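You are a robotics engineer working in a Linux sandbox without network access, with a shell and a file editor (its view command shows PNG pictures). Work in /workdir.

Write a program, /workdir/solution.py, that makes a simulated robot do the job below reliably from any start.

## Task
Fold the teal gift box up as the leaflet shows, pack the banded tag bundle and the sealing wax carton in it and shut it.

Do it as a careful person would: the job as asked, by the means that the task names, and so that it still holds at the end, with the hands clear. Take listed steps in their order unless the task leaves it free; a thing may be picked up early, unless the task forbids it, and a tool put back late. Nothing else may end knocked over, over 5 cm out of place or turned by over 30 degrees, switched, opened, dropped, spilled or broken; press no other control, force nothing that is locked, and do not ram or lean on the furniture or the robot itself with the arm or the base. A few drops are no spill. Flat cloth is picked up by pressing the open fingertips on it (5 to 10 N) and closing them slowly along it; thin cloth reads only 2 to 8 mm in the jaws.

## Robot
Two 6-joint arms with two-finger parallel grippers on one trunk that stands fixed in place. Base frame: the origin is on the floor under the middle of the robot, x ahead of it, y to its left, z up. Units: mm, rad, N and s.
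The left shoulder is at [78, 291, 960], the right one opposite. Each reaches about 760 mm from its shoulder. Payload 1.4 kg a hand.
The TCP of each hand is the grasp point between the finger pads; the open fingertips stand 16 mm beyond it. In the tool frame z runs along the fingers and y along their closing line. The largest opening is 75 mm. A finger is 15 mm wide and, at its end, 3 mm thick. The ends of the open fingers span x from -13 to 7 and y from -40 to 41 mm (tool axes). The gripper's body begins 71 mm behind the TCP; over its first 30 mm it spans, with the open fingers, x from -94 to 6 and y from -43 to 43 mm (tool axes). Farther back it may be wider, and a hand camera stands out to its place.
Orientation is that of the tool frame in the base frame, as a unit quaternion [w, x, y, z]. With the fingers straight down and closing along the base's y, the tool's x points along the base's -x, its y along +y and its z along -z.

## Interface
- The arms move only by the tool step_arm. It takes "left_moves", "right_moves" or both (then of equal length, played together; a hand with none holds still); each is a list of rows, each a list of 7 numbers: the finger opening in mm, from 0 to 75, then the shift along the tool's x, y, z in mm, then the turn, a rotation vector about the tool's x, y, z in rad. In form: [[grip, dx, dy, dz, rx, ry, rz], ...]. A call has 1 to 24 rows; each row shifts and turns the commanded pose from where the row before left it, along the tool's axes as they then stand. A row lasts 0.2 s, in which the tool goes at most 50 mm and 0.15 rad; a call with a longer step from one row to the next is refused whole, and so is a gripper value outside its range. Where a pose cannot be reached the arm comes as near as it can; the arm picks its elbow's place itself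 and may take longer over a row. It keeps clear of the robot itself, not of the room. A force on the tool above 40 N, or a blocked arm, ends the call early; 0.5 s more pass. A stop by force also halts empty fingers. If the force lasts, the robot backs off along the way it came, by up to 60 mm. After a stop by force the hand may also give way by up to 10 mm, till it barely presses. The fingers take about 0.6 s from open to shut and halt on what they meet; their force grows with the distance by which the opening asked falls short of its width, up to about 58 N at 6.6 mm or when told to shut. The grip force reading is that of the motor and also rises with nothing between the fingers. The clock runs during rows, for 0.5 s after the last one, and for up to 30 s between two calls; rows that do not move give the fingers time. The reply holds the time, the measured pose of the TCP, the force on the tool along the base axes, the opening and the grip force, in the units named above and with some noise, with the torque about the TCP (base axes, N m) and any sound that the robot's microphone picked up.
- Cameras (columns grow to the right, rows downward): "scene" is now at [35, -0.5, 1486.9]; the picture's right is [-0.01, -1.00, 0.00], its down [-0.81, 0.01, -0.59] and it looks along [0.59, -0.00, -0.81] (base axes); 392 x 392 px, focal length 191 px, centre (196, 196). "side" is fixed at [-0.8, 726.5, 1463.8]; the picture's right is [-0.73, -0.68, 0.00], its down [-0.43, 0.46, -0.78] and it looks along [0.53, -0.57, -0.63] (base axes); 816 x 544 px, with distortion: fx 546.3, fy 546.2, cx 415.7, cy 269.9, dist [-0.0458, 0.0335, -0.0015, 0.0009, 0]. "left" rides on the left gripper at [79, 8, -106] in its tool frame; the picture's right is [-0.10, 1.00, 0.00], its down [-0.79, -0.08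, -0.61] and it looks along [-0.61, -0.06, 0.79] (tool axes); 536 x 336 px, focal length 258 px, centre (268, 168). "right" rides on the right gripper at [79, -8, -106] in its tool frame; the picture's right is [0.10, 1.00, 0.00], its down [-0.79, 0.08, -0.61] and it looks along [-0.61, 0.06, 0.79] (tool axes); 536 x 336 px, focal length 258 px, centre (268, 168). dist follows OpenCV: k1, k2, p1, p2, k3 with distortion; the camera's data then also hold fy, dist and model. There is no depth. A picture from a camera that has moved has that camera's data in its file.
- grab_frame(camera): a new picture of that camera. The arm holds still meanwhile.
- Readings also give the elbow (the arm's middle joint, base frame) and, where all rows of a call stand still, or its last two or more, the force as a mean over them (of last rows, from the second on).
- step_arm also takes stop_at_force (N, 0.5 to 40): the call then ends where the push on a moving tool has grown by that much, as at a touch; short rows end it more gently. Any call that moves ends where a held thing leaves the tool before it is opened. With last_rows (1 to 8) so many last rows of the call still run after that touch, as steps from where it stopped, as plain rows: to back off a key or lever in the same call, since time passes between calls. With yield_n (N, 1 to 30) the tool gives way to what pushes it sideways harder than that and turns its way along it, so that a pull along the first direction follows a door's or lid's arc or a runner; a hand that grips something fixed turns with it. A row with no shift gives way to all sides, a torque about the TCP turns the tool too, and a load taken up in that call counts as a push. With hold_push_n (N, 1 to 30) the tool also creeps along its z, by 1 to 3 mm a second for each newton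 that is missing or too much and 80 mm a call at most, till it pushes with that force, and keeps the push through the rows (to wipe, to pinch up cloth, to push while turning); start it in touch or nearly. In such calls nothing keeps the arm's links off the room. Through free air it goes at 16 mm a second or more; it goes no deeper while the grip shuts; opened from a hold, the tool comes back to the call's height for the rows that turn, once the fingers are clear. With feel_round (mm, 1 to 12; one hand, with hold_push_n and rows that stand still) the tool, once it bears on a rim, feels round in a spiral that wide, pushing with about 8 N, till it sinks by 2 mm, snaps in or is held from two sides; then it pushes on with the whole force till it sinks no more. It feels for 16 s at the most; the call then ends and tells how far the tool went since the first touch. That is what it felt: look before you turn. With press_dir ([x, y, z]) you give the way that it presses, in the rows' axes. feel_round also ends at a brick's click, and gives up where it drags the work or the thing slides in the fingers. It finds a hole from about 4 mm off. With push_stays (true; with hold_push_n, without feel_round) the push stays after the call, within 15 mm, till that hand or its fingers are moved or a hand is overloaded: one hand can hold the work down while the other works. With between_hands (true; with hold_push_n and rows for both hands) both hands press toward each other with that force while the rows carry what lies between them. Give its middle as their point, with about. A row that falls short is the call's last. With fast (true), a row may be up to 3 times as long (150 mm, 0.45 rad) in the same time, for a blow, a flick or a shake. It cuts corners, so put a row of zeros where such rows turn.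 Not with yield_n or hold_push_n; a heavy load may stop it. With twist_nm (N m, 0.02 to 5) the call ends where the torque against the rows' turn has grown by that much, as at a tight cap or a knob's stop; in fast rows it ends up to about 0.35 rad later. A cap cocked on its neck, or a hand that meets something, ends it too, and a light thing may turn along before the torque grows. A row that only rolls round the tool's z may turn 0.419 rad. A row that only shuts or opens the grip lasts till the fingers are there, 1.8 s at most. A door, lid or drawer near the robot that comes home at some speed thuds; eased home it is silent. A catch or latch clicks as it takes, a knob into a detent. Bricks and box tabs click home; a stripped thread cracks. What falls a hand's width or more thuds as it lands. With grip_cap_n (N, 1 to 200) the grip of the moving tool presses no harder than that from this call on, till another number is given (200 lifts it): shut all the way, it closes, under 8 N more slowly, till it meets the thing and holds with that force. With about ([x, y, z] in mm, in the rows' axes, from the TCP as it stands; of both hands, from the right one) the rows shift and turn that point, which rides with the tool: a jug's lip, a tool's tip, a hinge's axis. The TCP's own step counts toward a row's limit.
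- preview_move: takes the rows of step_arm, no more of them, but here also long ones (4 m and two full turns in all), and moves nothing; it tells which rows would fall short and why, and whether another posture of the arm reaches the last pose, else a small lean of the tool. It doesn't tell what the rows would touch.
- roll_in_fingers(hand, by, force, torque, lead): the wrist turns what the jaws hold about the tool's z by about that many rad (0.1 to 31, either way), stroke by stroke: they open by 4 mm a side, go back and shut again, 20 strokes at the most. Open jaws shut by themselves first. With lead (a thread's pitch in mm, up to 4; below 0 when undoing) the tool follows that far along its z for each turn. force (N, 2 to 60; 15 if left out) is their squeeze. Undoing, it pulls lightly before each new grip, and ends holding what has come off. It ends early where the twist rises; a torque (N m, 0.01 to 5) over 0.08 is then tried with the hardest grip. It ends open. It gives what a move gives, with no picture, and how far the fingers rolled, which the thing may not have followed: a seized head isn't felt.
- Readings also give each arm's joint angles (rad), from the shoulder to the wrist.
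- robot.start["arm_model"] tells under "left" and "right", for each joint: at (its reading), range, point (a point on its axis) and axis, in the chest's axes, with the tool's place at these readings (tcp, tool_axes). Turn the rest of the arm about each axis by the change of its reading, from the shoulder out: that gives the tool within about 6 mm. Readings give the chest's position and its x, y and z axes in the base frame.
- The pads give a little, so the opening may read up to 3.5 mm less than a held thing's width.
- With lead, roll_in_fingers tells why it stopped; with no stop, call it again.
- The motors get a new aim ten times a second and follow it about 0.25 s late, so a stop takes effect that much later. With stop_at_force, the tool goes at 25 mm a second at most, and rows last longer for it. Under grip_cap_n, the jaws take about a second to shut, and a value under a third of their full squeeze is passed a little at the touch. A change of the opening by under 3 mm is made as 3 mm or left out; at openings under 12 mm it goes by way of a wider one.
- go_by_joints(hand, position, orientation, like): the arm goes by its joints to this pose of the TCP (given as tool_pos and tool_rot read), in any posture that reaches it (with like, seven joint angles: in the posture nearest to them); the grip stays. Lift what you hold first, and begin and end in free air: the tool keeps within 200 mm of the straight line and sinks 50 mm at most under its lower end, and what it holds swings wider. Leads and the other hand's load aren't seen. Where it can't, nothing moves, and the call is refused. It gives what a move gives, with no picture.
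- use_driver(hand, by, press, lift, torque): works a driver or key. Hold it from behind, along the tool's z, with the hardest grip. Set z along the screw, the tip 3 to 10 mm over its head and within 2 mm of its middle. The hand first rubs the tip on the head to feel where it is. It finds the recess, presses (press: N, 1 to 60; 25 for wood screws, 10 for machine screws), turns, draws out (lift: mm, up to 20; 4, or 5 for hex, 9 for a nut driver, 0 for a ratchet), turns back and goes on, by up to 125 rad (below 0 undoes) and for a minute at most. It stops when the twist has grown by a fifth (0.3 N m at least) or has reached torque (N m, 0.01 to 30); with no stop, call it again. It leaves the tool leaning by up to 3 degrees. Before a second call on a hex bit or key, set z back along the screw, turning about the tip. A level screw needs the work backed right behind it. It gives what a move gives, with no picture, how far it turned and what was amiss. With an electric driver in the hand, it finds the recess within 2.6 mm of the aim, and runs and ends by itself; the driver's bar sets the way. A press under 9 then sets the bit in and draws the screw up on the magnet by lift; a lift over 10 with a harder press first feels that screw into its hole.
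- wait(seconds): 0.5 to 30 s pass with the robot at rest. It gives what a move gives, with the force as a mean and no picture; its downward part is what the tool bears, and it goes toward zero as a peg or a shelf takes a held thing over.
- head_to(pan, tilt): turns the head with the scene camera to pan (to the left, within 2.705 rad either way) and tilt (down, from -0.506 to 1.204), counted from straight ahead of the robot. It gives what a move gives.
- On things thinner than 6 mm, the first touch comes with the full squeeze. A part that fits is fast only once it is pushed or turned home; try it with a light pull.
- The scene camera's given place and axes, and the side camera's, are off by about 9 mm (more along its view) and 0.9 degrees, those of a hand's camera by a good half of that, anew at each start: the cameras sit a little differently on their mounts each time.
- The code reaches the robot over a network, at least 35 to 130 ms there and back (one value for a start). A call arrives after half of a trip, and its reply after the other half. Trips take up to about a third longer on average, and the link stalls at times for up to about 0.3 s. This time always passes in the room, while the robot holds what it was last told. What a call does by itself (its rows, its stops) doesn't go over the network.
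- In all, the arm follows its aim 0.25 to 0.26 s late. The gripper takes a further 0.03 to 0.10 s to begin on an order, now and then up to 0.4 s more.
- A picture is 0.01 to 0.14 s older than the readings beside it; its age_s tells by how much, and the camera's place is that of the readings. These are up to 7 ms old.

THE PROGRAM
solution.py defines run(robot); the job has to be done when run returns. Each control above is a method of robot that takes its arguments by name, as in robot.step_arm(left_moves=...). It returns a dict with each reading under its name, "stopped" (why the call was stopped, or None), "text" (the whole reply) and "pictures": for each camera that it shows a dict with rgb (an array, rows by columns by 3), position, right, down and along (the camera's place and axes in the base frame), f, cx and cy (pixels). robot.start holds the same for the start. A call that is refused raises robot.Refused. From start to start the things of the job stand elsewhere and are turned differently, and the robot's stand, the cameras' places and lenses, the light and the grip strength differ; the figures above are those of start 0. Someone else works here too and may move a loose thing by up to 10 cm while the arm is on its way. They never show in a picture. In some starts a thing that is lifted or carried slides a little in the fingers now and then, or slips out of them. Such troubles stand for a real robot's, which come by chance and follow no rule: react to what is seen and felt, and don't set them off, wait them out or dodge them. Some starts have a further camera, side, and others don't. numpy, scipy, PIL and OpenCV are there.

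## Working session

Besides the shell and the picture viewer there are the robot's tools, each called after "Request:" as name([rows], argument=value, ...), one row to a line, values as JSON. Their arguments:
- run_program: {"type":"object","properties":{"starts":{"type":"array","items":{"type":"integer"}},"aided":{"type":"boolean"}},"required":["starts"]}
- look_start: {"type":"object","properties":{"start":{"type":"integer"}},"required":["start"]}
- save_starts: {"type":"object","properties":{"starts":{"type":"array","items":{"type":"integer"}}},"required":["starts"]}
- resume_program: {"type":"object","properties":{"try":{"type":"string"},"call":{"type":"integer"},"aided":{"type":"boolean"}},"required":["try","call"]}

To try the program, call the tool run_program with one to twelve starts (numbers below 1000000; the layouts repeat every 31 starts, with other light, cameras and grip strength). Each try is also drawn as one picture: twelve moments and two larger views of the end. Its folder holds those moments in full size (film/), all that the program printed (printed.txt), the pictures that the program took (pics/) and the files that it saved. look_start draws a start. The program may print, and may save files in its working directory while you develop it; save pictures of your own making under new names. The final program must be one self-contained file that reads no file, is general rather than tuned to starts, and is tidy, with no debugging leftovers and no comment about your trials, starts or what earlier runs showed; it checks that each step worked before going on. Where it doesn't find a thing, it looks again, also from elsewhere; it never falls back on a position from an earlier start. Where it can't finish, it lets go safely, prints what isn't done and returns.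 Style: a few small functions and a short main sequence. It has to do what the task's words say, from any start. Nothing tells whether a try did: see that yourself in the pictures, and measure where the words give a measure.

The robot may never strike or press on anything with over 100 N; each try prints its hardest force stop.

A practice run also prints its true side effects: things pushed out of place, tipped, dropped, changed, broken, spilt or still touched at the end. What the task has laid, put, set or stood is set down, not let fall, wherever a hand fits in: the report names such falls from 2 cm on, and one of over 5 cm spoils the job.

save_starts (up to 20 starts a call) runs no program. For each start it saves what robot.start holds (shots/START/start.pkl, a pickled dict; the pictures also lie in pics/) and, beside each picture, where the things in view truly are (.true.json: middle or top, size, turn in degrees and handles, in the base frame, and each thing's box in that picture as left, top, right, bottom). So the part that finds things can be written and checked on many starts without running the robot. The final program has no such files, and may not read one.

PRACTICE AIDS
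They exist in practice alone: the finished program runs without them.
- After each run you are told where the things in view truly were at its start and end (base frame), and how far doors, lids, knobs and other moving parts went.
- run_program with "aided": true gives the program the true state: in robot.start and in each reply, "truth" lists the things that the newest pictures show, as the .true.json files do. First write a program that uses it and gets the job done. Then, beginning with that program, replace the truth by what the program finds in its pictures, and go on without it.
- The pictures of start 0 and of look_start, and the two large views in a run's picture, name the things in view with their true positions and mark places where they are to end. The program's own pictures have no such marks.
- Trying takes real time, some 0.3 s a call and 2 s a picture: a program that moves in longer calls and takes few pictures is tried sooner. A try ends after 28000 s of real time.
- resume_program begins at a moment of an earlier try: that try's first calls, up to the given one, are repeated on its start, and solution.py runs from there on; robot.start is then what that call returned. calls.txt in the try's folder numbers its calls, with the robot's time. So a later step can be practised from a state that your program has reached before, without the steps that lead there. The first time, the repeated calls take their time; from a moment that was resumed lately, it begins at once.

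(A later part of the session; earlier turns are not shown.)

```bash
cd /workdir; cat src/h_front.py src/j_shut.py src/k_main.py
```

```text
# ---------------------------------------------------------------- the front wall

FRONT = ('front', 'top', 'inner')
LOCKED = {'near': 90, 'far': 90, 'near front ear': 90, 'far front ear': 90, 'front': 90, 'top': 85, 'inner': 95}


# The roll, 0.6 s a line: the lower fingertip's place (inward from the front crease, and up), the hand's tilt, its opening,
# and its push inward and down. The wall is let out a little while the hand bears down, so that the ears sink and don't slip away.
ROLL = np.array([(-18, 32, 67, 75, 3.5, -2), (-11, 35.5, 67, 75, 4.5, -3), (-12.5, 35, 67, 54, 5, -1.5),
                 (-7, 27, 55, 48, 4.5, 2.5), (-16, 19, 48, 51, 3, 6), (-17, 17, 37, 39, 5, 9), (-19, 18.5, 32, 35, 3.5, 8),
                 (-8, 18.5, 18, 32, 3, 7.5), (-4, 21, 2, 27, 5, 8), (-1.5, 21, 5, 21, 4.5, 6.5), (-1.4, 19, 18, 5, 3.5, 5),
                 (-1.4, 20, 18, 0, 1.5, 2.5), (-1.4, 21, 4, 0, 1, 2), (-1.4, 21, -10, 0, 1.5, 2)])


def roll_aims(at, rest):
    """The lower of two leaning fingers pushes the front wall up; the upper one turns the inner wall down over the ears."""
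    lines = np.vstack([(-35 * cos(rest) - HALF * sin(rest), 35 * sin(rest) - HALF * cos(rest), 66, 75, 0, 0), ROLL])
    aims = [at(x, z + HALF, tilt, width, -1, (inward, -down), grip=width * (width > 14))
            for a, b in zip(lines, lines[1:]) for x, z, tilt, width, inward, down in np.linspace(a, b, 4)[1:]]
    first = at(*lines[0, :4], -1, pace=15)
    return dict(above=[first.eased(0, -42, 50)], near=[first.eased(0, -36, 10), first.eased(0, -12, -1), first],
                push=aims[:9], bear=aims[9:21], roll=aims[21:33], pinch=aims[33:],
                free=[*still(at(3, 19, 0, 44), 2), at(3, 76, 0, 44)])


def roll_move(rig):
    def build(**option):
        return roll_aims(across((0, -86.6), 90, **option), max(rig.belief.angles()['front'], 35))
    folds = {**dict.fromkeys(('above', 'near'), {'front': 45, 'top': 45, 'inner': 45}), 'push': {**LOCKED, 'top': 45, 'inner': 45},
             **dict.fromkeys(('bear', 'roll', 'pinch', 'free'), LOCKED)}
    return Move(rig, RIGHT, build, ('base', *FRONT), folds, pinch_move(rig, LEFT, 20, ((0, 20, 40), 0), (0,)),
                along=((0, -12, 12), .001), pitch=(range(-40, 41, 10), .002), flip=FLIPS)


def straighten_move(rig, hand, side):
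    return pinch_move(rig, hand, 3, ((20, 0, 40), 0), (0, 10, 20), [side])


def click_move(rig):
    def build(flip, pitch, lean):
        aim = Aim((0, -83.3, 54 + 7.5 * abs(sin(pitch))), hand_axes(180 * flip, lean, 0, pitch), 36, push=(0, 0, -24), pace=8)
        return dict(above=[aim.eased(0, 0, 28)], press=landing(aim) + still(aim, 4),
                    harder=still(aim.but(push=(0, 0, -31)), 4), free=[aim.eased(), aim.eased(0, 0, 28)])
    return Move(rig, LEFT, build, CREASES, flip=FLIPS, pitch=PITCHES, lean=(range(-20, 21, 10), .004))


def expect_all(rig, angles, spread):
    for name, angle in angles.items():
        rig.belief.expect(name, angle, spread)


def straighten(rig, side):
    """Nudges a side wall upright, as the rising front wall tips it outward."""
    move = max((straighten_move(rig, hand, side) for hand in HANDS), key=lambda one: one.fitness(rig.belief.place[None])[0])
    move.begin()
    if move.take_hold():
        move.let_go()
    rig.belief.expect(SIDES[side], 80, 3)


def roll_over(rig, move):
    """Turns the inner wall down; tells whether it stays."""
    before = rig.belief.angles()
    move.choose()
    straighten(rig, -move.holder.option['side'])
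    move.begin(choose=False)
    rolled = all(move.do(*stages, brace=.7, grip_cap_n=32) for stages in (('above', 'near', 'push'), ('bear',), ('roll',)))
    if rolled and rig.arms[RIGHT].width < 28:
        move.do('pinch', brace=.7, grip_cap_n=200)
    rolled = rolled and 4 < rig.arms[RIGHT].width < 15
    if not rolled:
        back = (*move.aims['roll'][5::-4], *move.aims['bear'][::-4], *move.aims['push'][4::-4], *move.aims['near'][::-1], *move.aims['above'])
        move.aims['free'] = [aim.eased().but(grip=min(aim.opening + 15, 75)) for aim in back]
    move.let_go()
    move.holder.let_go()
    if rolled:
        expect_all(rig, LOCKED, 4)
    else:
        expect_all(rig, {'front': 52, 'top': 50, 'inner': 55, 'near front ear': 78, 'far front ear': 78, 'near': 76, 'far': 76}, 10)
    if not sight(rig, RIGHT, 7, 4):
        expect_all(rig, {name: before[name] for name in FRONT}, 25)
        rig.look('scene')
    return rig.belief.angles()['front'] > 78 and bent(rig, 'top') > 155


def lock_front(rig):
    rig.heard, held = '', None
    for _ in range(4):
        make_room(rig, [roll_move(rig), straighten_move(rig, LEFT, 1)], enough=.03)
        move = roll_move(rig)
        move.holder.costs += [.03 * (option['side'] == held) for option in move.holder.options]
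        if roll_over(rig, move):
            break
        held = move.holder.option['side']
    else:
        raise Trouble('the inner wall does not stay down')
    for attempt in range(4):
        move = click_move(rig)
        move.begin()
        move.do('above', 'press', *['harder'] * (attempt > 0), 'free') or move.let_go()
        sight(rig, move.hand)
        if 'click' in rig.heard:
            return expect_all(rig, LOCKED, 1)
    raise Trouble("the inner wall's tabs do not click home")


# ---------------------------------------------------------------- the lid

def lid_frames(rig, back, lid, **others):
    return panel_frames({**rig.belief.angles(), 'back': back, 'lid': lid, **others})


def slope(rig):
    """How far the lid is from lying flat on the box."""
    return 180 - rig.belief.angles()['back'] - rig.belief.angles()['lid']


def crease_move(rig):
    """The jaws take the flap and swing the lid up while the back wall is held down."""
    def build(pitch, flip):
        at, angles = across((0, 0), 90, 0, pitch, flip), rig.belief.angles()

        def on_flap(lid, width, radius=14, grip=None):
            _, v, z = apply(lid_frames(rig, 0, lid)['flap'], (0, 300.6 + radius, 0))
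            return at(v, z, min(lid + angles['flap'] - 90, 25), width, pace=30, grip=grip)
        rest = angles['lid']
        swing = [on_flap(lid, 3, grip=0) for lid in (15, 30, 45, 65) if lid > rest + 5]
        return dict(above=[on_flap(rest, 36, 75)], down=[on_flap(rest, 36)], grip=[on_flap(rest, 3, grip=0)], swing=swing + still(swing[-1], 11),
                    free=[on_flap(50, 3, grip=0), on_flap(32, 3, grip=0), on_flap(32, 40), on_flap(32, 40), on_flap(30, 40, 75)])
    return Move(rig, LEFT, build, ('flap', 'lid'), {'swing': {'lid': 65}, 'free': {'lid': 28}},
                press_move(rig, RIGHT, [(0, 116), (-30, 116), (30, 116)], 9, {'lid': 65}), pitch=PITCHES, flip=FLIPS)


def crease_lid(rig):
    for _ in range(3):
        move = crease_move(rig)
        move.begin()
        move.do('above', 'down', grip_cap_n=200)
        move.do('grip', grip_cap_n=25)
        if 0 < rig.arms[LEFT].width + 3.5 < 12:
            move.do('swing', 'free') or move.let_go()
        else:
            rig.go({LEFT: move.aims['down'] * 2 + move.aims['above']})
        move.holder.let_go()
        expect_all(rig, {'back': 2, 'lid': 22}, 9)
        sight(rig, LEFT, 5, 2.5)
        if rig.belief.angles()['lid'] > 15:
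            return
    raise Trouble("the lid's crease does not stay folded")


def on_lid(rig, axes, back, lid, reach, force=0, pace=15):
    """A shut fingertip on the lid's outer face, `reach` beyond its crease."""
    aim, _ = touching(lid_frames(rig, back, lid), 'lid', (0, 137.6 + reach), axes, drop=np.clip((65 - back - lid) * .6, 0, 22))
    return aim.but(push=force * vec(0, -sin(back + lid), cos(back + lid)), pace=pace)


def sweep_move(rig):
    """A finger slips under the lid and pushes it over near its crease, so that the back wall rises first."""
    def build(pitch, flip):
        def at(back, lid, reach, tilt, force, pace=15):
            return on_lid(rig, hand_axes(90 + 180 * flip, tilt, -90, pitch * (1 - 2 * flip)), back, lid, reach, force, pace)
        back, lid = rig.belief.angles()['back'], rig.belief.angles()['lid']
        steps = [(12, 35, 130, 48, 0, 25), (28, 40, 110, 48, 1, 25), (42, 30, 50, 48, 2, 25), (55, 30, 16, 48, 3), (72, 32, 14, 48, 4), (90, 32, 14, 48, 5)]
        swing = [at(*step) for step in steps if step[0] > min(back + 5, 80)]
        first = at(back, lid, 140 if back < 20 else 25, 48, 0, 25)
        return dict(above=[first.eased(0, 40, 25)], near=[first.eased(0, 25, 0), first], swing=swing + still(swing[-1], 5),
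                    enter=[at(90, 45, 28, 42, 4, 8), at(90, 56, 34, 35, 4.5, 6)], hold=[at(88, 60, 34, 28, 0, 6).but(push=(0, -.5, -5.5))],
                    down=[at(88, lid, 34, 28, 0, 6).but(push=(0, -1, -force)) for lid, force in ((72, 7), (80, 8), (83, 9), (90, 9))])
    folds = {'swing': {'back': 90, 'lid': 32}, **dict.fromkeys(('enter', 'hold'), {'back': 90, 'lid': 56}), 'down': {'back': 90, 'lid': 90}}
    return Move(rig, LEFT, build, ('back', 'lid', 'flap'), folds, backstop(rig), pitch=(range(-45, 46, 15), .002), flip=FLIPS)


def backstop(rig):
    """Two open fingertips stand against the front wall."""
    def build(flip, lean, toward):
        aim, _ = touching(panel_frames(rig.belief.angles()), 'front', (0, -117), hand_axes(180 * flip, lean, 90 + toward), 66)
        return dict(above=[aim.eased(0, -16, 50)], down=[aim.eased(0, -14, 0)], hold=[aim.shifted(0, -1, 0).but(pace=8)],
                    free=[aim.eased(0, -22, 4), aim.eased(0, -50, 70)])
    return Move(rig, RIGHT, build, FRONT, flip=FLIPS, lean=((45, 52), 0), toward=((0, -15, 15, -30, 30), .003))


def tuck_move(rig, start=None):
    """A shut fingertip bends the flap in and guides it down behind the front wall; then it presses the lid home."""
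    def build(flip, pitch, toward):
        axes, rest, high = hand_axes(90 + 180 * flip, 52, 90 + toward, pitch), rig.belief.angles()['flap'], start or np.clip(slope(rig), 20, 45)

        def at(rise, flap):
            aim, back = touching(lid_frames(rig, 89, 91 - rise, flap=flap), 'flap', (0, 326.6), axes)
            hinge = vec(0, 86.6, 52.4) - aim.place
            return aim.but(push=hinge / norm(hinge) * 3 * max(flap - rest, 0) / 26, pace=8), back
        first, back = at(high, rest)
        down = [at(20, 105)[0], at(12, 101)[0]]
        home = Aim((0, -50, 58), axes, 0, push=(0, 0, -8), pace=8)
        bend = [at(high - i, flap)[0] for i, flap in enumerate((85, 97, 106), 1)]
        return dict(above=[first.eased(*45 * back)], push=[first.eased(*10 * back), first, *bend[:-1]], bent=bend[-1:],
                    down=down + [down[1].eased(0, -10, 2)], over=[down[1].eased(0, -25, 40)], home=[home.eased(0, 0, 30), *landing(home), *still(home, 4)],
                    free=[home.eased(), home.eased(0, -60, 75)])
    folds = {stage: {'back': 89, 'lid': lid} for stage, lid in (('above', 58), ('push', 60), ('bent', 60), ('down', 80), ('over', 85), ('home', 90), ('free', 90))}
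    return Move(rig, RIGHT, build, ('lid', 'flap'), folds, flip=FLIPS, pitch=((0, -15, 15), .002), toward=((0, -15, 15, -30, 30), .002))


def lower_lid(rig):
    """Swings the lid over till it stands a little open under the left finger; gives that move."""
    sweep = sweep_move(rig)
    sweep.begin()
    sweep.do('above', 'near', 'swing', 'enter', 'hold', brace=.7)
    sweep.holder.let_go()
    rig.belief.expect('back', 88, 4)
    rig.belief.expect('lid', 57, 10)
    return sweep


def tuck_in(rig, sweep):
    tuck = tuck_move(rig)
    tuck.choose()
    tuck.come()
    for _ in range(5):
        tuck.rebuild()
        tuck.do('above')
        rig.belief.unsettle(4, 2)
        if not (rig.look(RIGHT) or rig.look('scene')) or 22 < slope(rig) < 40:
            break
        hold = sweep.aims['hold'][-1]
        sweep.aims['hold'] = still(hold.but(push=hold.push - (0, 0, np.clip(.09 * (slope(rig) - 31), -1.5, 1.5))), 3)
        sweep.do('hold')
        rig.belief.expect('lid', rig.belief.angles()['lid'] + .5 * (slope(rig) - 31), 8)
    tuck.rebuild()
    tuck.holder, sweep.landed = sweep, rig.off_aim(LEFT, sweep.aims['hold'][-1])
    tuck.do('above', 'push', brace=.5)
    more = tuck.insist('bent', 3, .5)
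    down = [aim.but(push=aim.push + more * aim.push.any()) for aim in tuck.aims['down']]
    rig.go({LEFT: sweep.aims['down'][:3], RIGHT: down})
    sweep.aims['hold'] = sweep.aims['down'][3:]
    tuck.do('over', 'home', brace=.01)
    last = sweep.aims['hold'][-1]
    rig.go({LEFT: [last.eased(), last.eased(0, 50, 85)], RIGHT: tuck.aims['free']})


def shut(rig):
    crease_lid(rig)
    for _ in range(4):
        make_room(rig, [sweep_move(rig), tuck_move(rig, 32)], enough=.02)
        tuck_in(rig, lower_lid(rig))
        rig.take(rig.robot.wait(seconds=2))
        expect_all(rig, {'near wing': 92, 'far wing': 92, 'flap': 90}, 4)
        rig.belief.expect('back', 85, 7)
        rig.belief.expect('lid', 78, 15)
        sight(rig, RIGHT, 5, 2.5)
        if slope(rig) < 8:
            return
        rig.belief.expect('flap', 68, 8)
        sight(rig, RIGHT)
    raise Trouble('the lid does not stay shut')


# ---------------------------------------------------------------- the job

# Where each hand hovers to learn its own errors from the flat blank: u, v, height, roll.
VIEWS = {RIGHT: [(-40, -130, 110, 0), (30, -120, 70, 55), (-80, -90, 65, -55)],
         LEFT: [(-20, 60, 110, 0), (0, 210, 80, -50), (0, -60, 70, 50), (50, 20, 65, -65)]}


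def view_move(rig, hand, u, v, height, roll):
    heading = bearing(rig, hand, u, v)

    def build(lean, nearer):
        return dict(above=[Aim((u - nearer * cos(heading), v - nearer * sin(heading), height), hand_axes(heading + 90 + roll, lean, heading), 75)])
    return Move(rig, hand, build, lean=(range(0, 46, 5), .001), nearer=((0, -40, 40, 80, 120), .0004))


def survey(rig):
    rig.table = Table(rig, search(rig, (450, 170, 5), (190, 210, 54)))
    for hand, views in VIEWS.items():
        for view in views:
            view_move(rig, hand, *view).begin()
        rig.park(hand)
    picture = rig.picture('scene')
    rig.table = Table(rig, picture if rig.look('scene', picture) else search(rig, rig.belief.place.copy(), (112, 112, 36)))


def front_moves(rig):
    return [roll_move(rig), fold_move(rig, 'top')]


def lid_moves(rig):
    return [crease_move(rig), sweep_move(rig)]


def fold_sides(rig):
    first, second = sorted(SIDES.values(), key=lambda name: -fold_move(rig, name).fitness(rig.belief.place[None])[0])
    fold(rig, first, lambda: [fold_move(rig, second)])
    fold(rig, second, lambda: front_moves(rig))
    fold(rig, first)


def fold_front(rig):
    ears = [name for name in CREASES if name.endswith(' ear')]
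    make_room(rig, [ear_move(rig, name) for name in ears], lambda: front_moves(rig), .03)
    fold_ears(rig, ears, lambda: front_moves(rig))
    fold(rig, 'top', lambda: [roll_move(rig)])
    fold(rig, 'front', lambda: [roll_move(rig)])
    lock_front(rig)


def fold_lid(rig):
    names = ['flap', 'far wing', 'near wing', 'far wing']
    for i, name in enumerate(names):
        fold(rig, name, lambda: [fold_move(rig, later) for later in names[i + 1:3]])


def pack_box(rig):
    pack(rig, lambda: lid_moves(rig))


def shut_box(rig):
    fold_lid(rig)
    fold_ears(rig, ['far back ear', 'near back ear'])
    make_room(rig, lid_moves(rig) + [tuck_move(rig, 32)], enough=.05)
    shut(rig)


def withdraw(rig):
    """Eases off, opens the jaws and takes both hands away."""
    for hand in HANDS:
        T = rig.tool(hand)
        here = Aim(apply(T, FINGERTIPS), T[:3, :3], min(rig.arms[hand].width + 15, 75))
        rig.go({hand: [here, here]}, pose(), grip_cap_n=200)
        rig.rise(hand, 110)
    rig.park(*HANDS)


STEPS = [('find the blank', survey), ('fold up the sides', fold_sides), ('fold in the ears and lock the front wall', fold_front),
         ("fold up the lid's wings and flap", fold_lid), ('pack the tag bundle and the wax carton', pack_box), ('shut the box', shut_box)]


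def run(robot):
    rig = Rig(robot)
    for done, (_, step) in enumerate(STEPS):
        try:
            step(rig)
        except (Trouble, robot.Refused) as trouble:
            print(f'Stopped: {trouble}. Not done:', '; '.join(name for name, _ in STEPS[done:]) + '.')
            break
    else:
        print('The box is folded, packed and shut.')
    with suppress(Trouble, robot.Refused):
        withdraw(rig)
```

```bash
cd /workdir; cat src/i_pack.py; cat dev/devrig.py; cat dev/p0.py dev/p1.py dev/b.sh dev/ed.py
```

```text
# ---------------------------------------------------------------- packing

BOARD, THICK = 6, 16


class Item:
    """A thing to pack, known by the white paper on its top. `paper` is that paper's length and width; a band runs down the sides."""

    def __init__(self, name, width, paper, banded):
        self.name, self.width, self.paper, self.banded = name, width, vec(*paper), banded
        self.place = None

    def pattern(self, rim, floor, side):
        """Points just inside the paper's outline, and just outside each of its edges. `side` tells which flank is in view."""
        inner, outers = [], []
        for axis, sign in product((0, 1), (-1, 1)):
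            z = floor + (0 if self.banded and (axis, sign) == (1, side) else THICK)
            for points, beyond in ((inner, -rim), (outers, rim)):
                edge = np.outer(np.linspace(-.8, .8, 7), self.paper / 2)
                edge[:, axis] = sign * (self.paper[axis] / 2 + beyond)
                points.append(raised(edge, z))
        return np.vstack(inner + [raised([(0, 0)] * 4, floor + THICK)]), outers

    def locate(self, rig, picture, middle, reach, floor=BOARD):
        """The best place near `middle` in a picture, with its contrast."""
        r, _, b = cv2.split(cv2.GaussianBlur(picture['rgb'].astype(np.float32), (0, 0), .6))
        pale = np.where(np.isnan(picture['teal']), .75, np.where(picture['teal'] > .08, .55, np.clip(b / (r + 3), .5, 1)))
        eye = rig.belief.camera(picture)[:3, 3]
        for rim, steps in ((6, (4, 4, 10)), (5 if picture['name'] == 'scene' else 2.5, (1, 1, 2))):
            towards = apply(inv(flat_pose(*middle)), eye)
            side = np.sign(towards[1]) * (rim < 5 and abs(towards[1]) > 24)
            contrast, middle = best_place(rig, picture, pale, *self.pattern(rim, floor, side), *around(middle, reach, steps))
            reach = (7, 7, 12)
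        return contrast, middle


def find_items(rig, items, packed):
    """Looks for the items in a scene picture, trying the palest spots but those in the box where something is packed."""
    for pan, tilt in ((None, None), (-.3, .9), (0, 1.)):
        rig.park(*HANDS)
        if pan is not None:
            rig.take(rig.robot.head_to(pan=pan, tilt=tilt))
        picture = rig.picture('scene')
        if spot_items(rig, picture, items, packed):
            return
    raise Trouble(' or '.join(f'the {item.name}' for item in items) + ' cannot be found')


def spot_items(rig, picture, items, packed):
    cells = np.stack(np.meshgrid(np.arange(220, 880, 4), np.arange(-480, 250, 4), TABLE + BOARD + THICK), -1)[:, :, 0]
    r, _, b = (seen_at(rig, picture, image, cells, 0) for image in cv2.split(picture['rgb'].astype(np.float32)))
    pale = np.where(seen_at(rig, picture, picture['teal'], cells) < .08, np.clip(b / (r + 3), .5, 1), .6)
    blobs = gaussian_filter(pale, 3) - gaussian_filter(pale, 8)
    peaks = (blobs == maximum_filter(blobs, 9)) & (blobs > .015) & (rig.table.inside(cells) > 0)
    for spot in packed:
        peaks &= norm((cells - apply(rig.belief.box(), spot))[..., :2], axis=-1) > 40
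    spots = cells[peaks][np.argsort(-blobs[peaks])[:10]]
    for item in items:
        found = [item.locate(rig, picture, (x, y, 0), (28 if item.paper[0] > 50 else 12,) * 2 + (90,)) for x, y, _ in spots]
        contrast, item.place = max(found, key=lambda one: one[0], default=(0, None))
        if contrast < .08:
            return False
        spots = spots[norm(spots[:, :2] - item.place[:2], axis=1) > 50]
    return True


SLOTS = [(37, 4, 90), (-37, 4, 90), (0, 38, 0), (0, -30, 0)]     # pairs of places side by side in the box


def grasp(item, flip, skew, tilt, pitch, width):
    """The aim that takes an item across its width, in the frame of the floor under its middle."""
    height = 7.5 * abs(sin(pitch)) + width / 2 * abs(sin(tilt))
    return Aim((0, 0, height), hand_axes(90 + 180 * flip + skew, tilt, 90 + skew, pitch), width)


def pick_aims(rig, item, **hold):
    aim = grasp(item, width=75 if hold['skew'] else item.width + 24, **hold).seen_from(inv(rig.belief.box()) @ flat_pose(*item.place, TABLE + BOARD))
    shut = aim.but(opening=item.width, grip=0)
    return dict(above=[aim.shifted(0, 0, 66)], down=[aim.shifted(0, 0, 26), *still(aim.but(pace=10), 2)], grip=[shut],
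                lift=[shut.shifted(0, 0, 12).but(pace=8), shut.shifted(0, 0, 76).but(pace=25)], free=[aim, aim, aim.shifted(0, 0, 62)])


def put_aims(item, slot, turn, **hold):
    u, v, heading = SLOTS[slot]
    aim = grasp(item, width=item.width, **{**hold, 'flip': 0, 'skew': 0}).seen_from(flat_pose(u, v, heading + turn, 2 * HALF))
    held, loose = aim.but(grip=0), aim.but(opening=item.width + 13)
    return dict(above=[held.shifted(0, 0, 76)], down=[held.shifted(0, 0, 14).but(pace=18), *still(held.shifted(0, 0, -3).but(pace=5), 2)],
                free=[loose, loose, loose.shifted(0, 0, 20).but(pace=12), loose.shifted(0, 0, 75)])


def put_move(rig, item, slots, tilts=(0,), pitches=range(-40, 41, 10)):
    return Move(rig, RIGHT, lambda **option: put_aims(item, **option), ('base',), slot=(slots, 0), turn=((0, 180), 0), tilt=(tilts, 0), pitch=(pitches, 0))


def plan_transfer(rig, item, slots):
    """The moves that pick an item up and put it down with one and the same grip, and their lower score."""
    tilts, pitches = (0, -6, 6), range(-40, 41, 10)
    pick = Move(rig, RIGHT, lambda **hold: pick_aims(rig, item, **hold), flip=FLIPS, skew=((0, -15, 15, -28, 28), .002), tilt=(tilts, .004), pitch=(pitches, .0005))
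    put = put_move(rig, item, slots, tilts, pitches)
    picks, puts = (move.scores(rig.belief.place[None]).reshape(-1, len(tilts) * len(pitches)) for move in (pick, put))
    both = np.minimum(picks.max(0), puts.max(0)) + .2 * (picks.max(0) + puts.max(0))
    grip = both.argmax()
    for move, scores in ((pick, picks), (put, puts)):
        move.settle_on(scores[:, grip].argmax() * len(both) + grip)
    return pick, put, picks[:, grip].max(), puts[:, grip].max()


def draw_nearer(rig, item):
    """Hooks a fingertip behind an item that is out of reach and draws it toward the arm, its nearer end first."""
    frame, to_box = flat_pose(*item.place, TABLE + BOARD), inv(rig.belief.box())
    out = np.r_[item.place[:2] - SHOULDER[RIGHT][:2], 0]
    out /= norm(out)
    along, across = out @ frame[:3, :2]
    off = -20 * np.sign(along) * abs(across)
    edge = apply(frame, (off, 0, 9)) + out * min((47 + abs(off)) / (abs(along) + 1e-6), item.width / 2 / (abs(across) + 1e-6))
    heading = np.degrees(np.arctan2(out[1], out[0]))

    def build(lean, roll):
        aim = Aim(edge + out * (8 + (7 + 7 * cos(roll)) * sin(lean) / cos(lean)), hand_axes(heading + 90 + roll, lean, heading), 0, pace=10)
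        end = aim.shifted(*-75 * out)
        stages = dict(above=[aim.eased(*(0, 0, 60) - 40 * out)], down=[aim.eased(0, 0, 22), aim], draw=[end],
                      free=[end.eased(0, 0, 25), end.eased(0, 0, 65)])
        return {stage: [one.seen_from(to_box) for one in aims] for stage, aims in stages.items()}
    move = Move(rig, RIGHT, build, lean=(range(20, 61, 5), .0005), roll=((-90, -60, 0, 60, 90), 0))
    move.choose()
    move.come()
    move.do('above', 'down', 'draw', 'free')


def holds(rig, item):
    return -7 < rig.arms[RIGHT].width - item.width < 6


def pick_up(rig, item, pick):
    """Looks closely at the item and takes it; tells whether it is in the hand."""
    pick.come()
    pick.do('above', grip_cap_n=200)
    contrast, place = item.locate(rig, rig.picture(RIGHT), item.place, (24, 24, 30))
    if contrast < .1:
        return False
    item.place = place
    pick.rebuild()
    pick.do('above', 'down')
    pick.do('grip', grip_cap_n=11)
    if holds(rig, item) and pick.do('lift') and holds(rig, item):
        return True
    rig.go({RIGHT: [aim.but(pace=15) for aim in pick.aims['grip']]})
    pick.let_go()
    return False


def put_down(rig, item, put):
    """Carries the item into the box and sets it down; tells whether it is seen lying there."""
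    put.rebuild()
    rig.travel(RIGHT, put.aims['above'][0], 78, gently=True)
    if not holds(rig, item):
        return False
    rig.belief.unsettle(3, 1.5)
    if not rig.look(RIGHT):
        rig.belief.unsettle(40, 12)
        rig.look('scene')
    put.do('above', 'down')
    put.let_go()
    sight(rig, RIGHT)
    u, v, heading = SLOTS[put.option['slot']]
    middle = (*apply(rig.belief.box(), (u, v, 0))[:2], heading + rig.belief.place[2])
    return any(item.locate(rig, rig.picture(camera), middle, (24, 24, 30), 2 * HALF)[0] > .08 for camera in (RIGHT, 'scene'))


def pack(rig, wishes):
    items, packed = [Item('sealing wax carton', 42, (88, 35), False), Item('banded tag bundle', 48, (36, 48), True)], []
    make_room(rig, [put_move(rig, items[0], (slot,), pitches=(-20, 0, 20)) for slot in (0, 1)], wishes, .03)
    for _ in range(10):
        find_items(rig, items, packed)
        item = min(items, key=lambda one: norm(one.place[:2] - SHOULDER[RIGHT][:2]))
        spot = apply(inv(rig.belief.box()), (*item.place[:2], TABLE))
        if abs(spot).max() > 68:
            slots = [max(range(len(SLOTS)), key=lambda slot: norm(SLOTS[slot][:2] - packed[0][:2]))] if packed else range(len(SLOTS))
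            pick, put, picking, putting = plan_transfer(rig, item, slots)
            if picking < -.04:
                draw_nearer(rig, item)
                continue
            if putting < 0 and make_room(rig, [put_move(rig, item, slots, (put.option['tilt'],), (put.option['pitch'],))], wishes):
                continue
            if not (pick_up(rig, item, pick) and put_down(rig, item, put)):
                continue
            spot = vec(*SLOTS[put.option['slot']][:2], 0)
        items.remove(item)
        packed.append(spot)
        if not items:
            return
    raise Trouble(' and '.join(f'the {item.name}' for item in items) + ' could not be put in')

import os, pickle, time, traceback
def fmt(v,n=0): return '['+' '.join(f'{x:.{n}f}' for x in v)+']'
SHORT={'left side':'near','right side':'far','front wall':'front','wall top':'top','inner wall':'inner','back wall':'back','lid':'lid','lid flap':'flap',
 'left front ear':'near front ear','right front ear':'far front ear','left back ear':'near back ear','right back ear':'far back ear','left lid wing':'near wing','right lid wing':'far wing'}
ABB={n:(''.join(w[0] for w in n.split()) if ' ' in n else n) for n in CREASES}
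START=int(os.getcwd().split('start')[-1].split('_')[0]) if 'start' in os.getcwd() else -1
LINES=[]
def log(*a): LINES.append(' '.join(map(str,a))); open('log.txt','a').write(LINES[-1]+'\n')
def draw(belief,c,k=1):
    im=cv2.resize(c['rgb'][...,::-1],None,fx=k,fy=k,interpolation=cv2.INTER_CUBIC); T=inv(belief.camera(c))@belief.box()
    for n,F in panel_frames(belief.angles()).items():
        Q=apply(T@F,raised(PANELS[n][3]))
        for a,b in zip(Q,np.roll(Q,1,0)):
            if min(a[2],b[2])>10: cv2.line(im,*[tuple(int(v) for v in np.clip(((project(c,x)+.5)*k-.5)*16,-1e6,1e6)) for x in(a,b)],(0,0,255),1,cv2.LINE_AA,4)
    return im
class Spy:
    def __init__(s,robot): s.r=robot; s.n=0; s.truth={}; s.start=robot.start; s.Refused=robot.Refused; s.log=[]; s.fresh=set(); s.t=0; s.note(robot.start); s.shown={}
    def note(s,r):
        s.fresh=set()
        for t in r.get('truth') or []: n=t['name'].replace('teal gift box ',''); s.truth[SHORT.get(n,n)]=t; s.fresh.add(SHORT.get(n,n))
        s.t=r.get('time',s.t)
    def __getattr__(s,name):
        def call(**kw):
            if s.t>LIMIT: raise TimeoutError
            r=getattr(s.r,name)(**kw); s.n+=1; s.note(r)
            s.log.append((s.n,name,kw,{k:v for k,v in r.items() if k not in('pictures','text','truth')},s.angles()))
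            for k,v in r.items():
                if (k in('stopped','heard') or k.startswith(('left hand','right hand'))) and v: log(f'   !{s.n} {k[:22]}: {str(v)[:80]}')
            return r
        return call
    def angles(s): return {n:t['now'] for n,t in s.truth.items() if 'now' in t}
    def place(s): t=s.truth['teal gift box']; return vec(*t['centre'][:2],t['yaw'])
    def changes(s):
        new={n:a for n,a in s.angles().items() if abs(a-s.shown.get(n,0))>1.5}; s.shown.update(new); out=[f'{ABB[n]}={a:.0f}' for n,a in new.items()]
        for n,t in s.truth.items():
            if 'centre' in t and 'now' not in t and 'yaw' in t and n not in CREASES:
                p=vec(*t['centre'],t['yaw'])
                if n not in s.shown: s.shown[n]=p
                elif (abs(p-s.shown[n])>(3,3,30 if 'box' in n else 3,1.5)).any(): s.shown[n]=p; out.append(n.split()[-1]+fmt(p[[0,1,3]] if 'box' in n else p))
        return ' '.join(out)
def say(g,*a): log(g.robot.n,f'{g.robot.t:.0f}s',*a,g.robot.changes())
def wrap(owner,name):
    def deco(f):
        old=owner[name] if isinstance(owner,dict) else getattr(owner,name); new=lambda *a,**k: f(old,*a,**k)
        owner.__setitem__(name,new) if isinstance(owner,dict) else setattr(owner,name,new)
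    return deco
def mark(g,name=''):
    d=dict(rig={k:v for k,v in vars(g).items() if k not in('robot','arms','belief','table')},n=g.robot.n,truth=g.robot.truth,arms={h:vars(a) for h,a in g.arms.items()},belief=vars(g.belief),table=g.table and vars(g.table))
    pickle.dump(d,open(f'state{g.robot.n}.pkl','wb')); say(g,'MARK',name)
def revive(robot,state):
    d=pickle.load(open(state,'rb')); g=Rig.__new__(Rig); g.__dict__.update(d['rig']); g.robot=robot; robot.n=d['n']; robot.truth={**d['truth'],**robot.truth}
    g.arms={h:Arm(h) for h in HANDS}; g.belief=Belief(d['belief']['mounts']); g.belief.__dict__.update(d['belief']); g.table=Table.__new__(Table); g.table.__dict__.update(d['table'])
    for h in HANDS: g.arms[h].__dict__.update(d['arms'][h])
    return g
FITS=[]; SNAP=True; LIMIT=900
def snap(g,name):
    cam='side' if 'side' in g.robot.start['pictures'] else 'scene'
    p=g.robot.grab_frame(camera=cam)['pictures'][cam]
    if 'rgb' not in p or 'position' not in p: return
    c=apply(inv(camera_pose(p)),apply(g.belief.box(),(0,20,30))); x,y=project(p,c); k=p['f']/c[2]; s=420/(460*k)
    cv2.imwrite(f'd{g.robot.n:03d}_{name}.jpg',cv2.warpAffine(p['rgb'][...,::-1],np.array([[s,0,210-s*x],[0,s,170-s*y]]),(420,320),flags=cv2.INTER_CUBIC))
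@wrap(Fit,'solve')
def _(old,s):
    r=old(s); FITS.append(s.agreement(r[0])); return r
@wrap(Fit,'surprises')
def _(old,s,z):
    r=old(s,z)
    if r: log('   SURPRISE',{ABB[k]:v for k,v in r.items()})
    return r
@wrap(Rig,'look')
def _(old,g,camera,picture=None):
    picture=picture or g.picture(camera); b=g.belief
    pickle.dump(dict(picture={k:v for k,v in picture.items() if k not in('teal','blue')},belief=vars(b),truth=g.robot.truth,fresh=g.robot.fresh),open(f'look{g.robot.n:03d}.pkl','wb'))
    tip=lambda: apply(inv(b.box())@g.tool(camera),FINGERTIPS) if camera in HANDS else b.place.copy()
    before=tip(); ok=old(g,camera,picture); t=g.robot.angles(); a=b.angles()
    wrong=' '.join(f'{ABB[n]}:{a[n]:.0f}/{t[n]:.0f}' for n in t if abs(a[n]-t[n])>4 and n in g.robot.fresh)
    e=b.place-g.robot.place() if 'teal gift box' in g.robot.fresh else np.zeros(3)
    say(g,f'look {camera[0]} {FITS[-1][0]:.0f}/{FITS[-1][1]}{"" if ok else " BAD"} d{fmt(tip()-before)}',('E'+fmt(e))*int((abs(e)>(5,5,2)).any()),wrong and 'W '+wrong,'|')
    cv2.imwrite(f'fit{g.robot.n:03d}.jpg',draw(b,picture)); return ok
@wrap(Move,'do')
def _(old,m,*stages,**kw):
    r=old(m,*stages,**kw); g=m.rig; h=m.hand
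    if SNAP and stages[-1] not in('above','free','grip','land','level','last') and m.build.__qualname__[:5] not in('press','pinch','fold_'): snap(g,h[0]+'_'+stages[-1])
    if stages[-1] not in('above','free') or len(stages)>1:
        held=m.holder and hasattr(m.holder,'landed') and kw.get('brace')
        say(g,' ',h[0],'+'.join(stages),f'e{fmt(g.off_aim(h,m.aims[stages[-1]][-1]))} g{g.arms[h].width:.0f}/{g.reply[h+"_gripper_force"]:.0f}',
            f'o{g.outer_share(h,m.aims["level"][0]):.2f}' if stages[-1] in('land','level') and 'level' in m.aims else f'F{norm(m.aims["last"][-1].push):.1f}' if stages[-1]=='last' else '',
            'h'+fmt(g.off_aim(m.holder.hand,m.holder.aims['hold'][-1])-m.holder.landed) if held else '')
    return r
@wrap(Move,'settle_on')
def _(old,m,n):
    old(m,n); log('  >',m.build.__qualname__.split('.')[0],m.hand[0],*[f'{k[:2]}{v}' for k,v in m.option.items()],f's{m.scores(m.rig.belief.place[None])[0,n]:.2f} c{m.costs[n]:.2f} pair{getattr(m,"score",0):.2f}')
@wrap(globals(),'shift_box')
def _(old,g,mover,goal):
    say(g,'SHIFT',fmt(g.belief.place),'->',fmt(goal)); old(g,mover,goal)
@wrap(Item,'locate')
def _(old,s,g,picture,middle,reach,*a):
    r=old(s,g,picture,middle,reach,*a)
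    if reach[2]<90:
        t=g.robot.truth.get(s.name); say(g,'locate',s.name.split()[-1],picture['name'][0],f'{r[0]:.2f}',fmt(r[1]),t and 'true'+fmt([*t['centre'],t['yaw']]))
        pickle.dump(dict(picture={k:v for k,v in picture.items() if k not in('teal','blue')},belief=vars(g.belief),truth=g.robot.truth,args=(s.name,middle,reach,*a)),open(f'item{g.robot.n:03d}.pkl','wb'))
    return r
@wrap(Rig,'play')
def _(old,g,path,**kw):
    for h in path[0]:
        m=min(joint_room(p[h][0]) for p in path)
        if m<-.005: log('   UNREACHABLE',h,round(m,2),fmt(min((p[h][0] for p in path),key=joint_room),2))
    return old(g,path,**kw)
for _n in ('survey','fold','fold_ears','straighten','roll_over','lock_front','pack','crease_lid','shut'):
    @wrap(globals(),_n)
    def _(old,g,*a,_n=_n,**k):
        log('==',_n,*[x for x in a if isinstance(x,str)]); r=old(g,*a,**k); mark(g,_n); return r
STATE=None
def plan(): return [survey,fold_sides,fold_front,fold_lid,pack_box,shut_box]
def run(robot):
    t=time.time(); robot=Spy(robot); g=revive(robot,STATE) if STATE else Rig(robot)
    try:
        for step in plan():
            try: step(g)
            except Trouble as e: say(g,'TROUBLE',e); print('TROUBLE',e); withdraw(g); break
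        else: withdraw(g)
    except Exception: log(traceback.format_exc()); print(LINES[-1][-300:])
    finally: pickle.dump(robot.log,open('log.pkl','wb')); print('real',round(time.time()-t),'sim',round(robot.t))
LIMIT=1500
LIMIT=520
def plan():
    if START in (14,5): return [survey,lambda g: pack(g,list)]
    if START in (3,7): return [survey,fold_lid,lambda g: make_room(g,[crease_move(g)],enough=.02),crease_lid]
    return [survey,fold_sides,fold_front,fold_lid,pack_box,shut_box]
#!/bin/bash
cd /workdir; cat src/[a-y]_*.py dev/devrig.py "$@" > solution.py; python3 -m py_compile solution.py && echo built
def edit(p,*pairs):
    p='/workdir/src/'+p; s=open(p).read()
    for a,b in pairs:
        if isinstance(a,tuple):
            i=s.index(a[0]); j=s.index(a[1],i) if a[1] else len(s); s=s[:i]+b+s[j:]
        else:
            assert s.count(a)==1,(a,s.count(a)); s=s.replace(a,b)
    open(p,'w').write(s)
```

```bash
cd /workdir/runs/051_start9; ls | tr '\n' ' ' | cut -c1-1500; echo; grep -n "==\|MARK" log.txt | cut -c1-170 | head -70
```

```text
calls.txt d096_r_squeeze.jpg d110_l_squeeze.jpg d123_r_squeeze.jpg d137_l_squeeze.jpg d212_r_push.jpg d214_r_bear.jpg d216_r_roll.jpg d218_r_pinch.jpg d239_r_push.jpg d241_r_bear.jpg d243_r_roll.jpg d245_r_pinch.jpg d353_r_down.jpg d364_r_down.jpg d375_r_down.jpg d378_r_lift.jpg d382_r_down.jpg d392_r_down.jpg d395_r_lift.jpg d399_r_down.jpg d420_l_down.jpg d433_r_hold.jpg d437_l_hold.jpg d444_l_hold.jpg d449_r_push.jpg d455_r_home.jpg film film.png fit003.jpg fit006.jpg fit009.jpg fit013.jpg fit018.jpg fit021.jpg fit024.jpg fit028.jpg fit031.jpg fit034.jpg fit039.jpg fit044.jpg fit048.jpg fit052.jpg fit056.jpg fit062.jpg fit067.jpg fit071.jpg fit075.jpg fit079.jpg fit085.jpg fit090.jpg fit093.jpg fit099.jpg fit104.jpg fit107.jpg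 fit113.jpg fit117.jpg fit120.jpg fit126.jpg fit131.jpg fit134.jpg fit140.jpg fit145.jpg fit150.jpg fit155.jpg fit159.jpg fit164.jpg fit168.jpg fit173.jpg fit177.jpg fit182.jpg fit187.jpg fit192.jpg fit196.jpg fit205.jpg fit210.jpg fit221.jpg fit224.jpg fit232.jpg fit237.jpg fit248.jpg fit253.jpg fit255.jpg fit258.jpg fit263.jpg fit268.jpg fit273.jpg fit277.jpg fit281.jpg fit286.jpg fit291.jpg fit295.jpg fit299.jpg fit304.jpg fit310.jpg fit316.jpg fit322.jpg fit327.jpg fit331.jpg fit335.jpg fit339.jpg fit345.jpg fit380.jpg fit384.jpg fit397.jpg fit401.jpg fit405.jpg fit411.jpg fit414.jpg fit418.jpg fit425.jpg fit430.jpg fit434.jpg fit441.jpg fit442.jpg fit446.jpg fit447.jpg fit458.jpg fit459.jpg fit462.jpg item351.pkl item362.pkl item373.pkl item385.p

1:== survey
18:31 38s MARK survey 
19:== fold near
39:52 90s MARK fold 
40:== fold far
61:75 142s MARK fold 
62:== fold near
63:75 142s MARK fold 
71:== fold_ears
101:140 268s MARK fold_ears 
102:== fold top
124:168 327s MARK fold 
125:== fold front
148:192 378s MARK fold 
149:== lock_front
150:== roll_over
153:== straighten
159:200 391s MARK straighten ffe=72 far=81
170:221 428s MARK roll_over 
171:== roll_over
174:== straighten
180:228 439s MARK straighten ffe=79 far=81
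191:248 468s MARK roll_over 
198:255 484s MARK lock_front 
199:== fold flap
220:277 536s MARK fold 
221:== fold far wing
237:295 577s MARK fold 
238:== fold near wing
274:335 664s MARK fold 
275:== fold far wing
276:335 664s MARK fold 
277:== pack
316:402 760s MARK pack 
317:== fold flap
318:402 760s MARK fold 
319:== fold far wing
320:402 760s MARK fold 
321:== fold near wing
322:402 760s MARK fold 
323:== fold far wing
324:402 760s MARK fold 
325:== fold_ears
326:402 760s MARK fold_ears 
334:== shut
335:== crease_lid
345:425 808s MARK crease_lid 
367:462 886s MARK shut 
```

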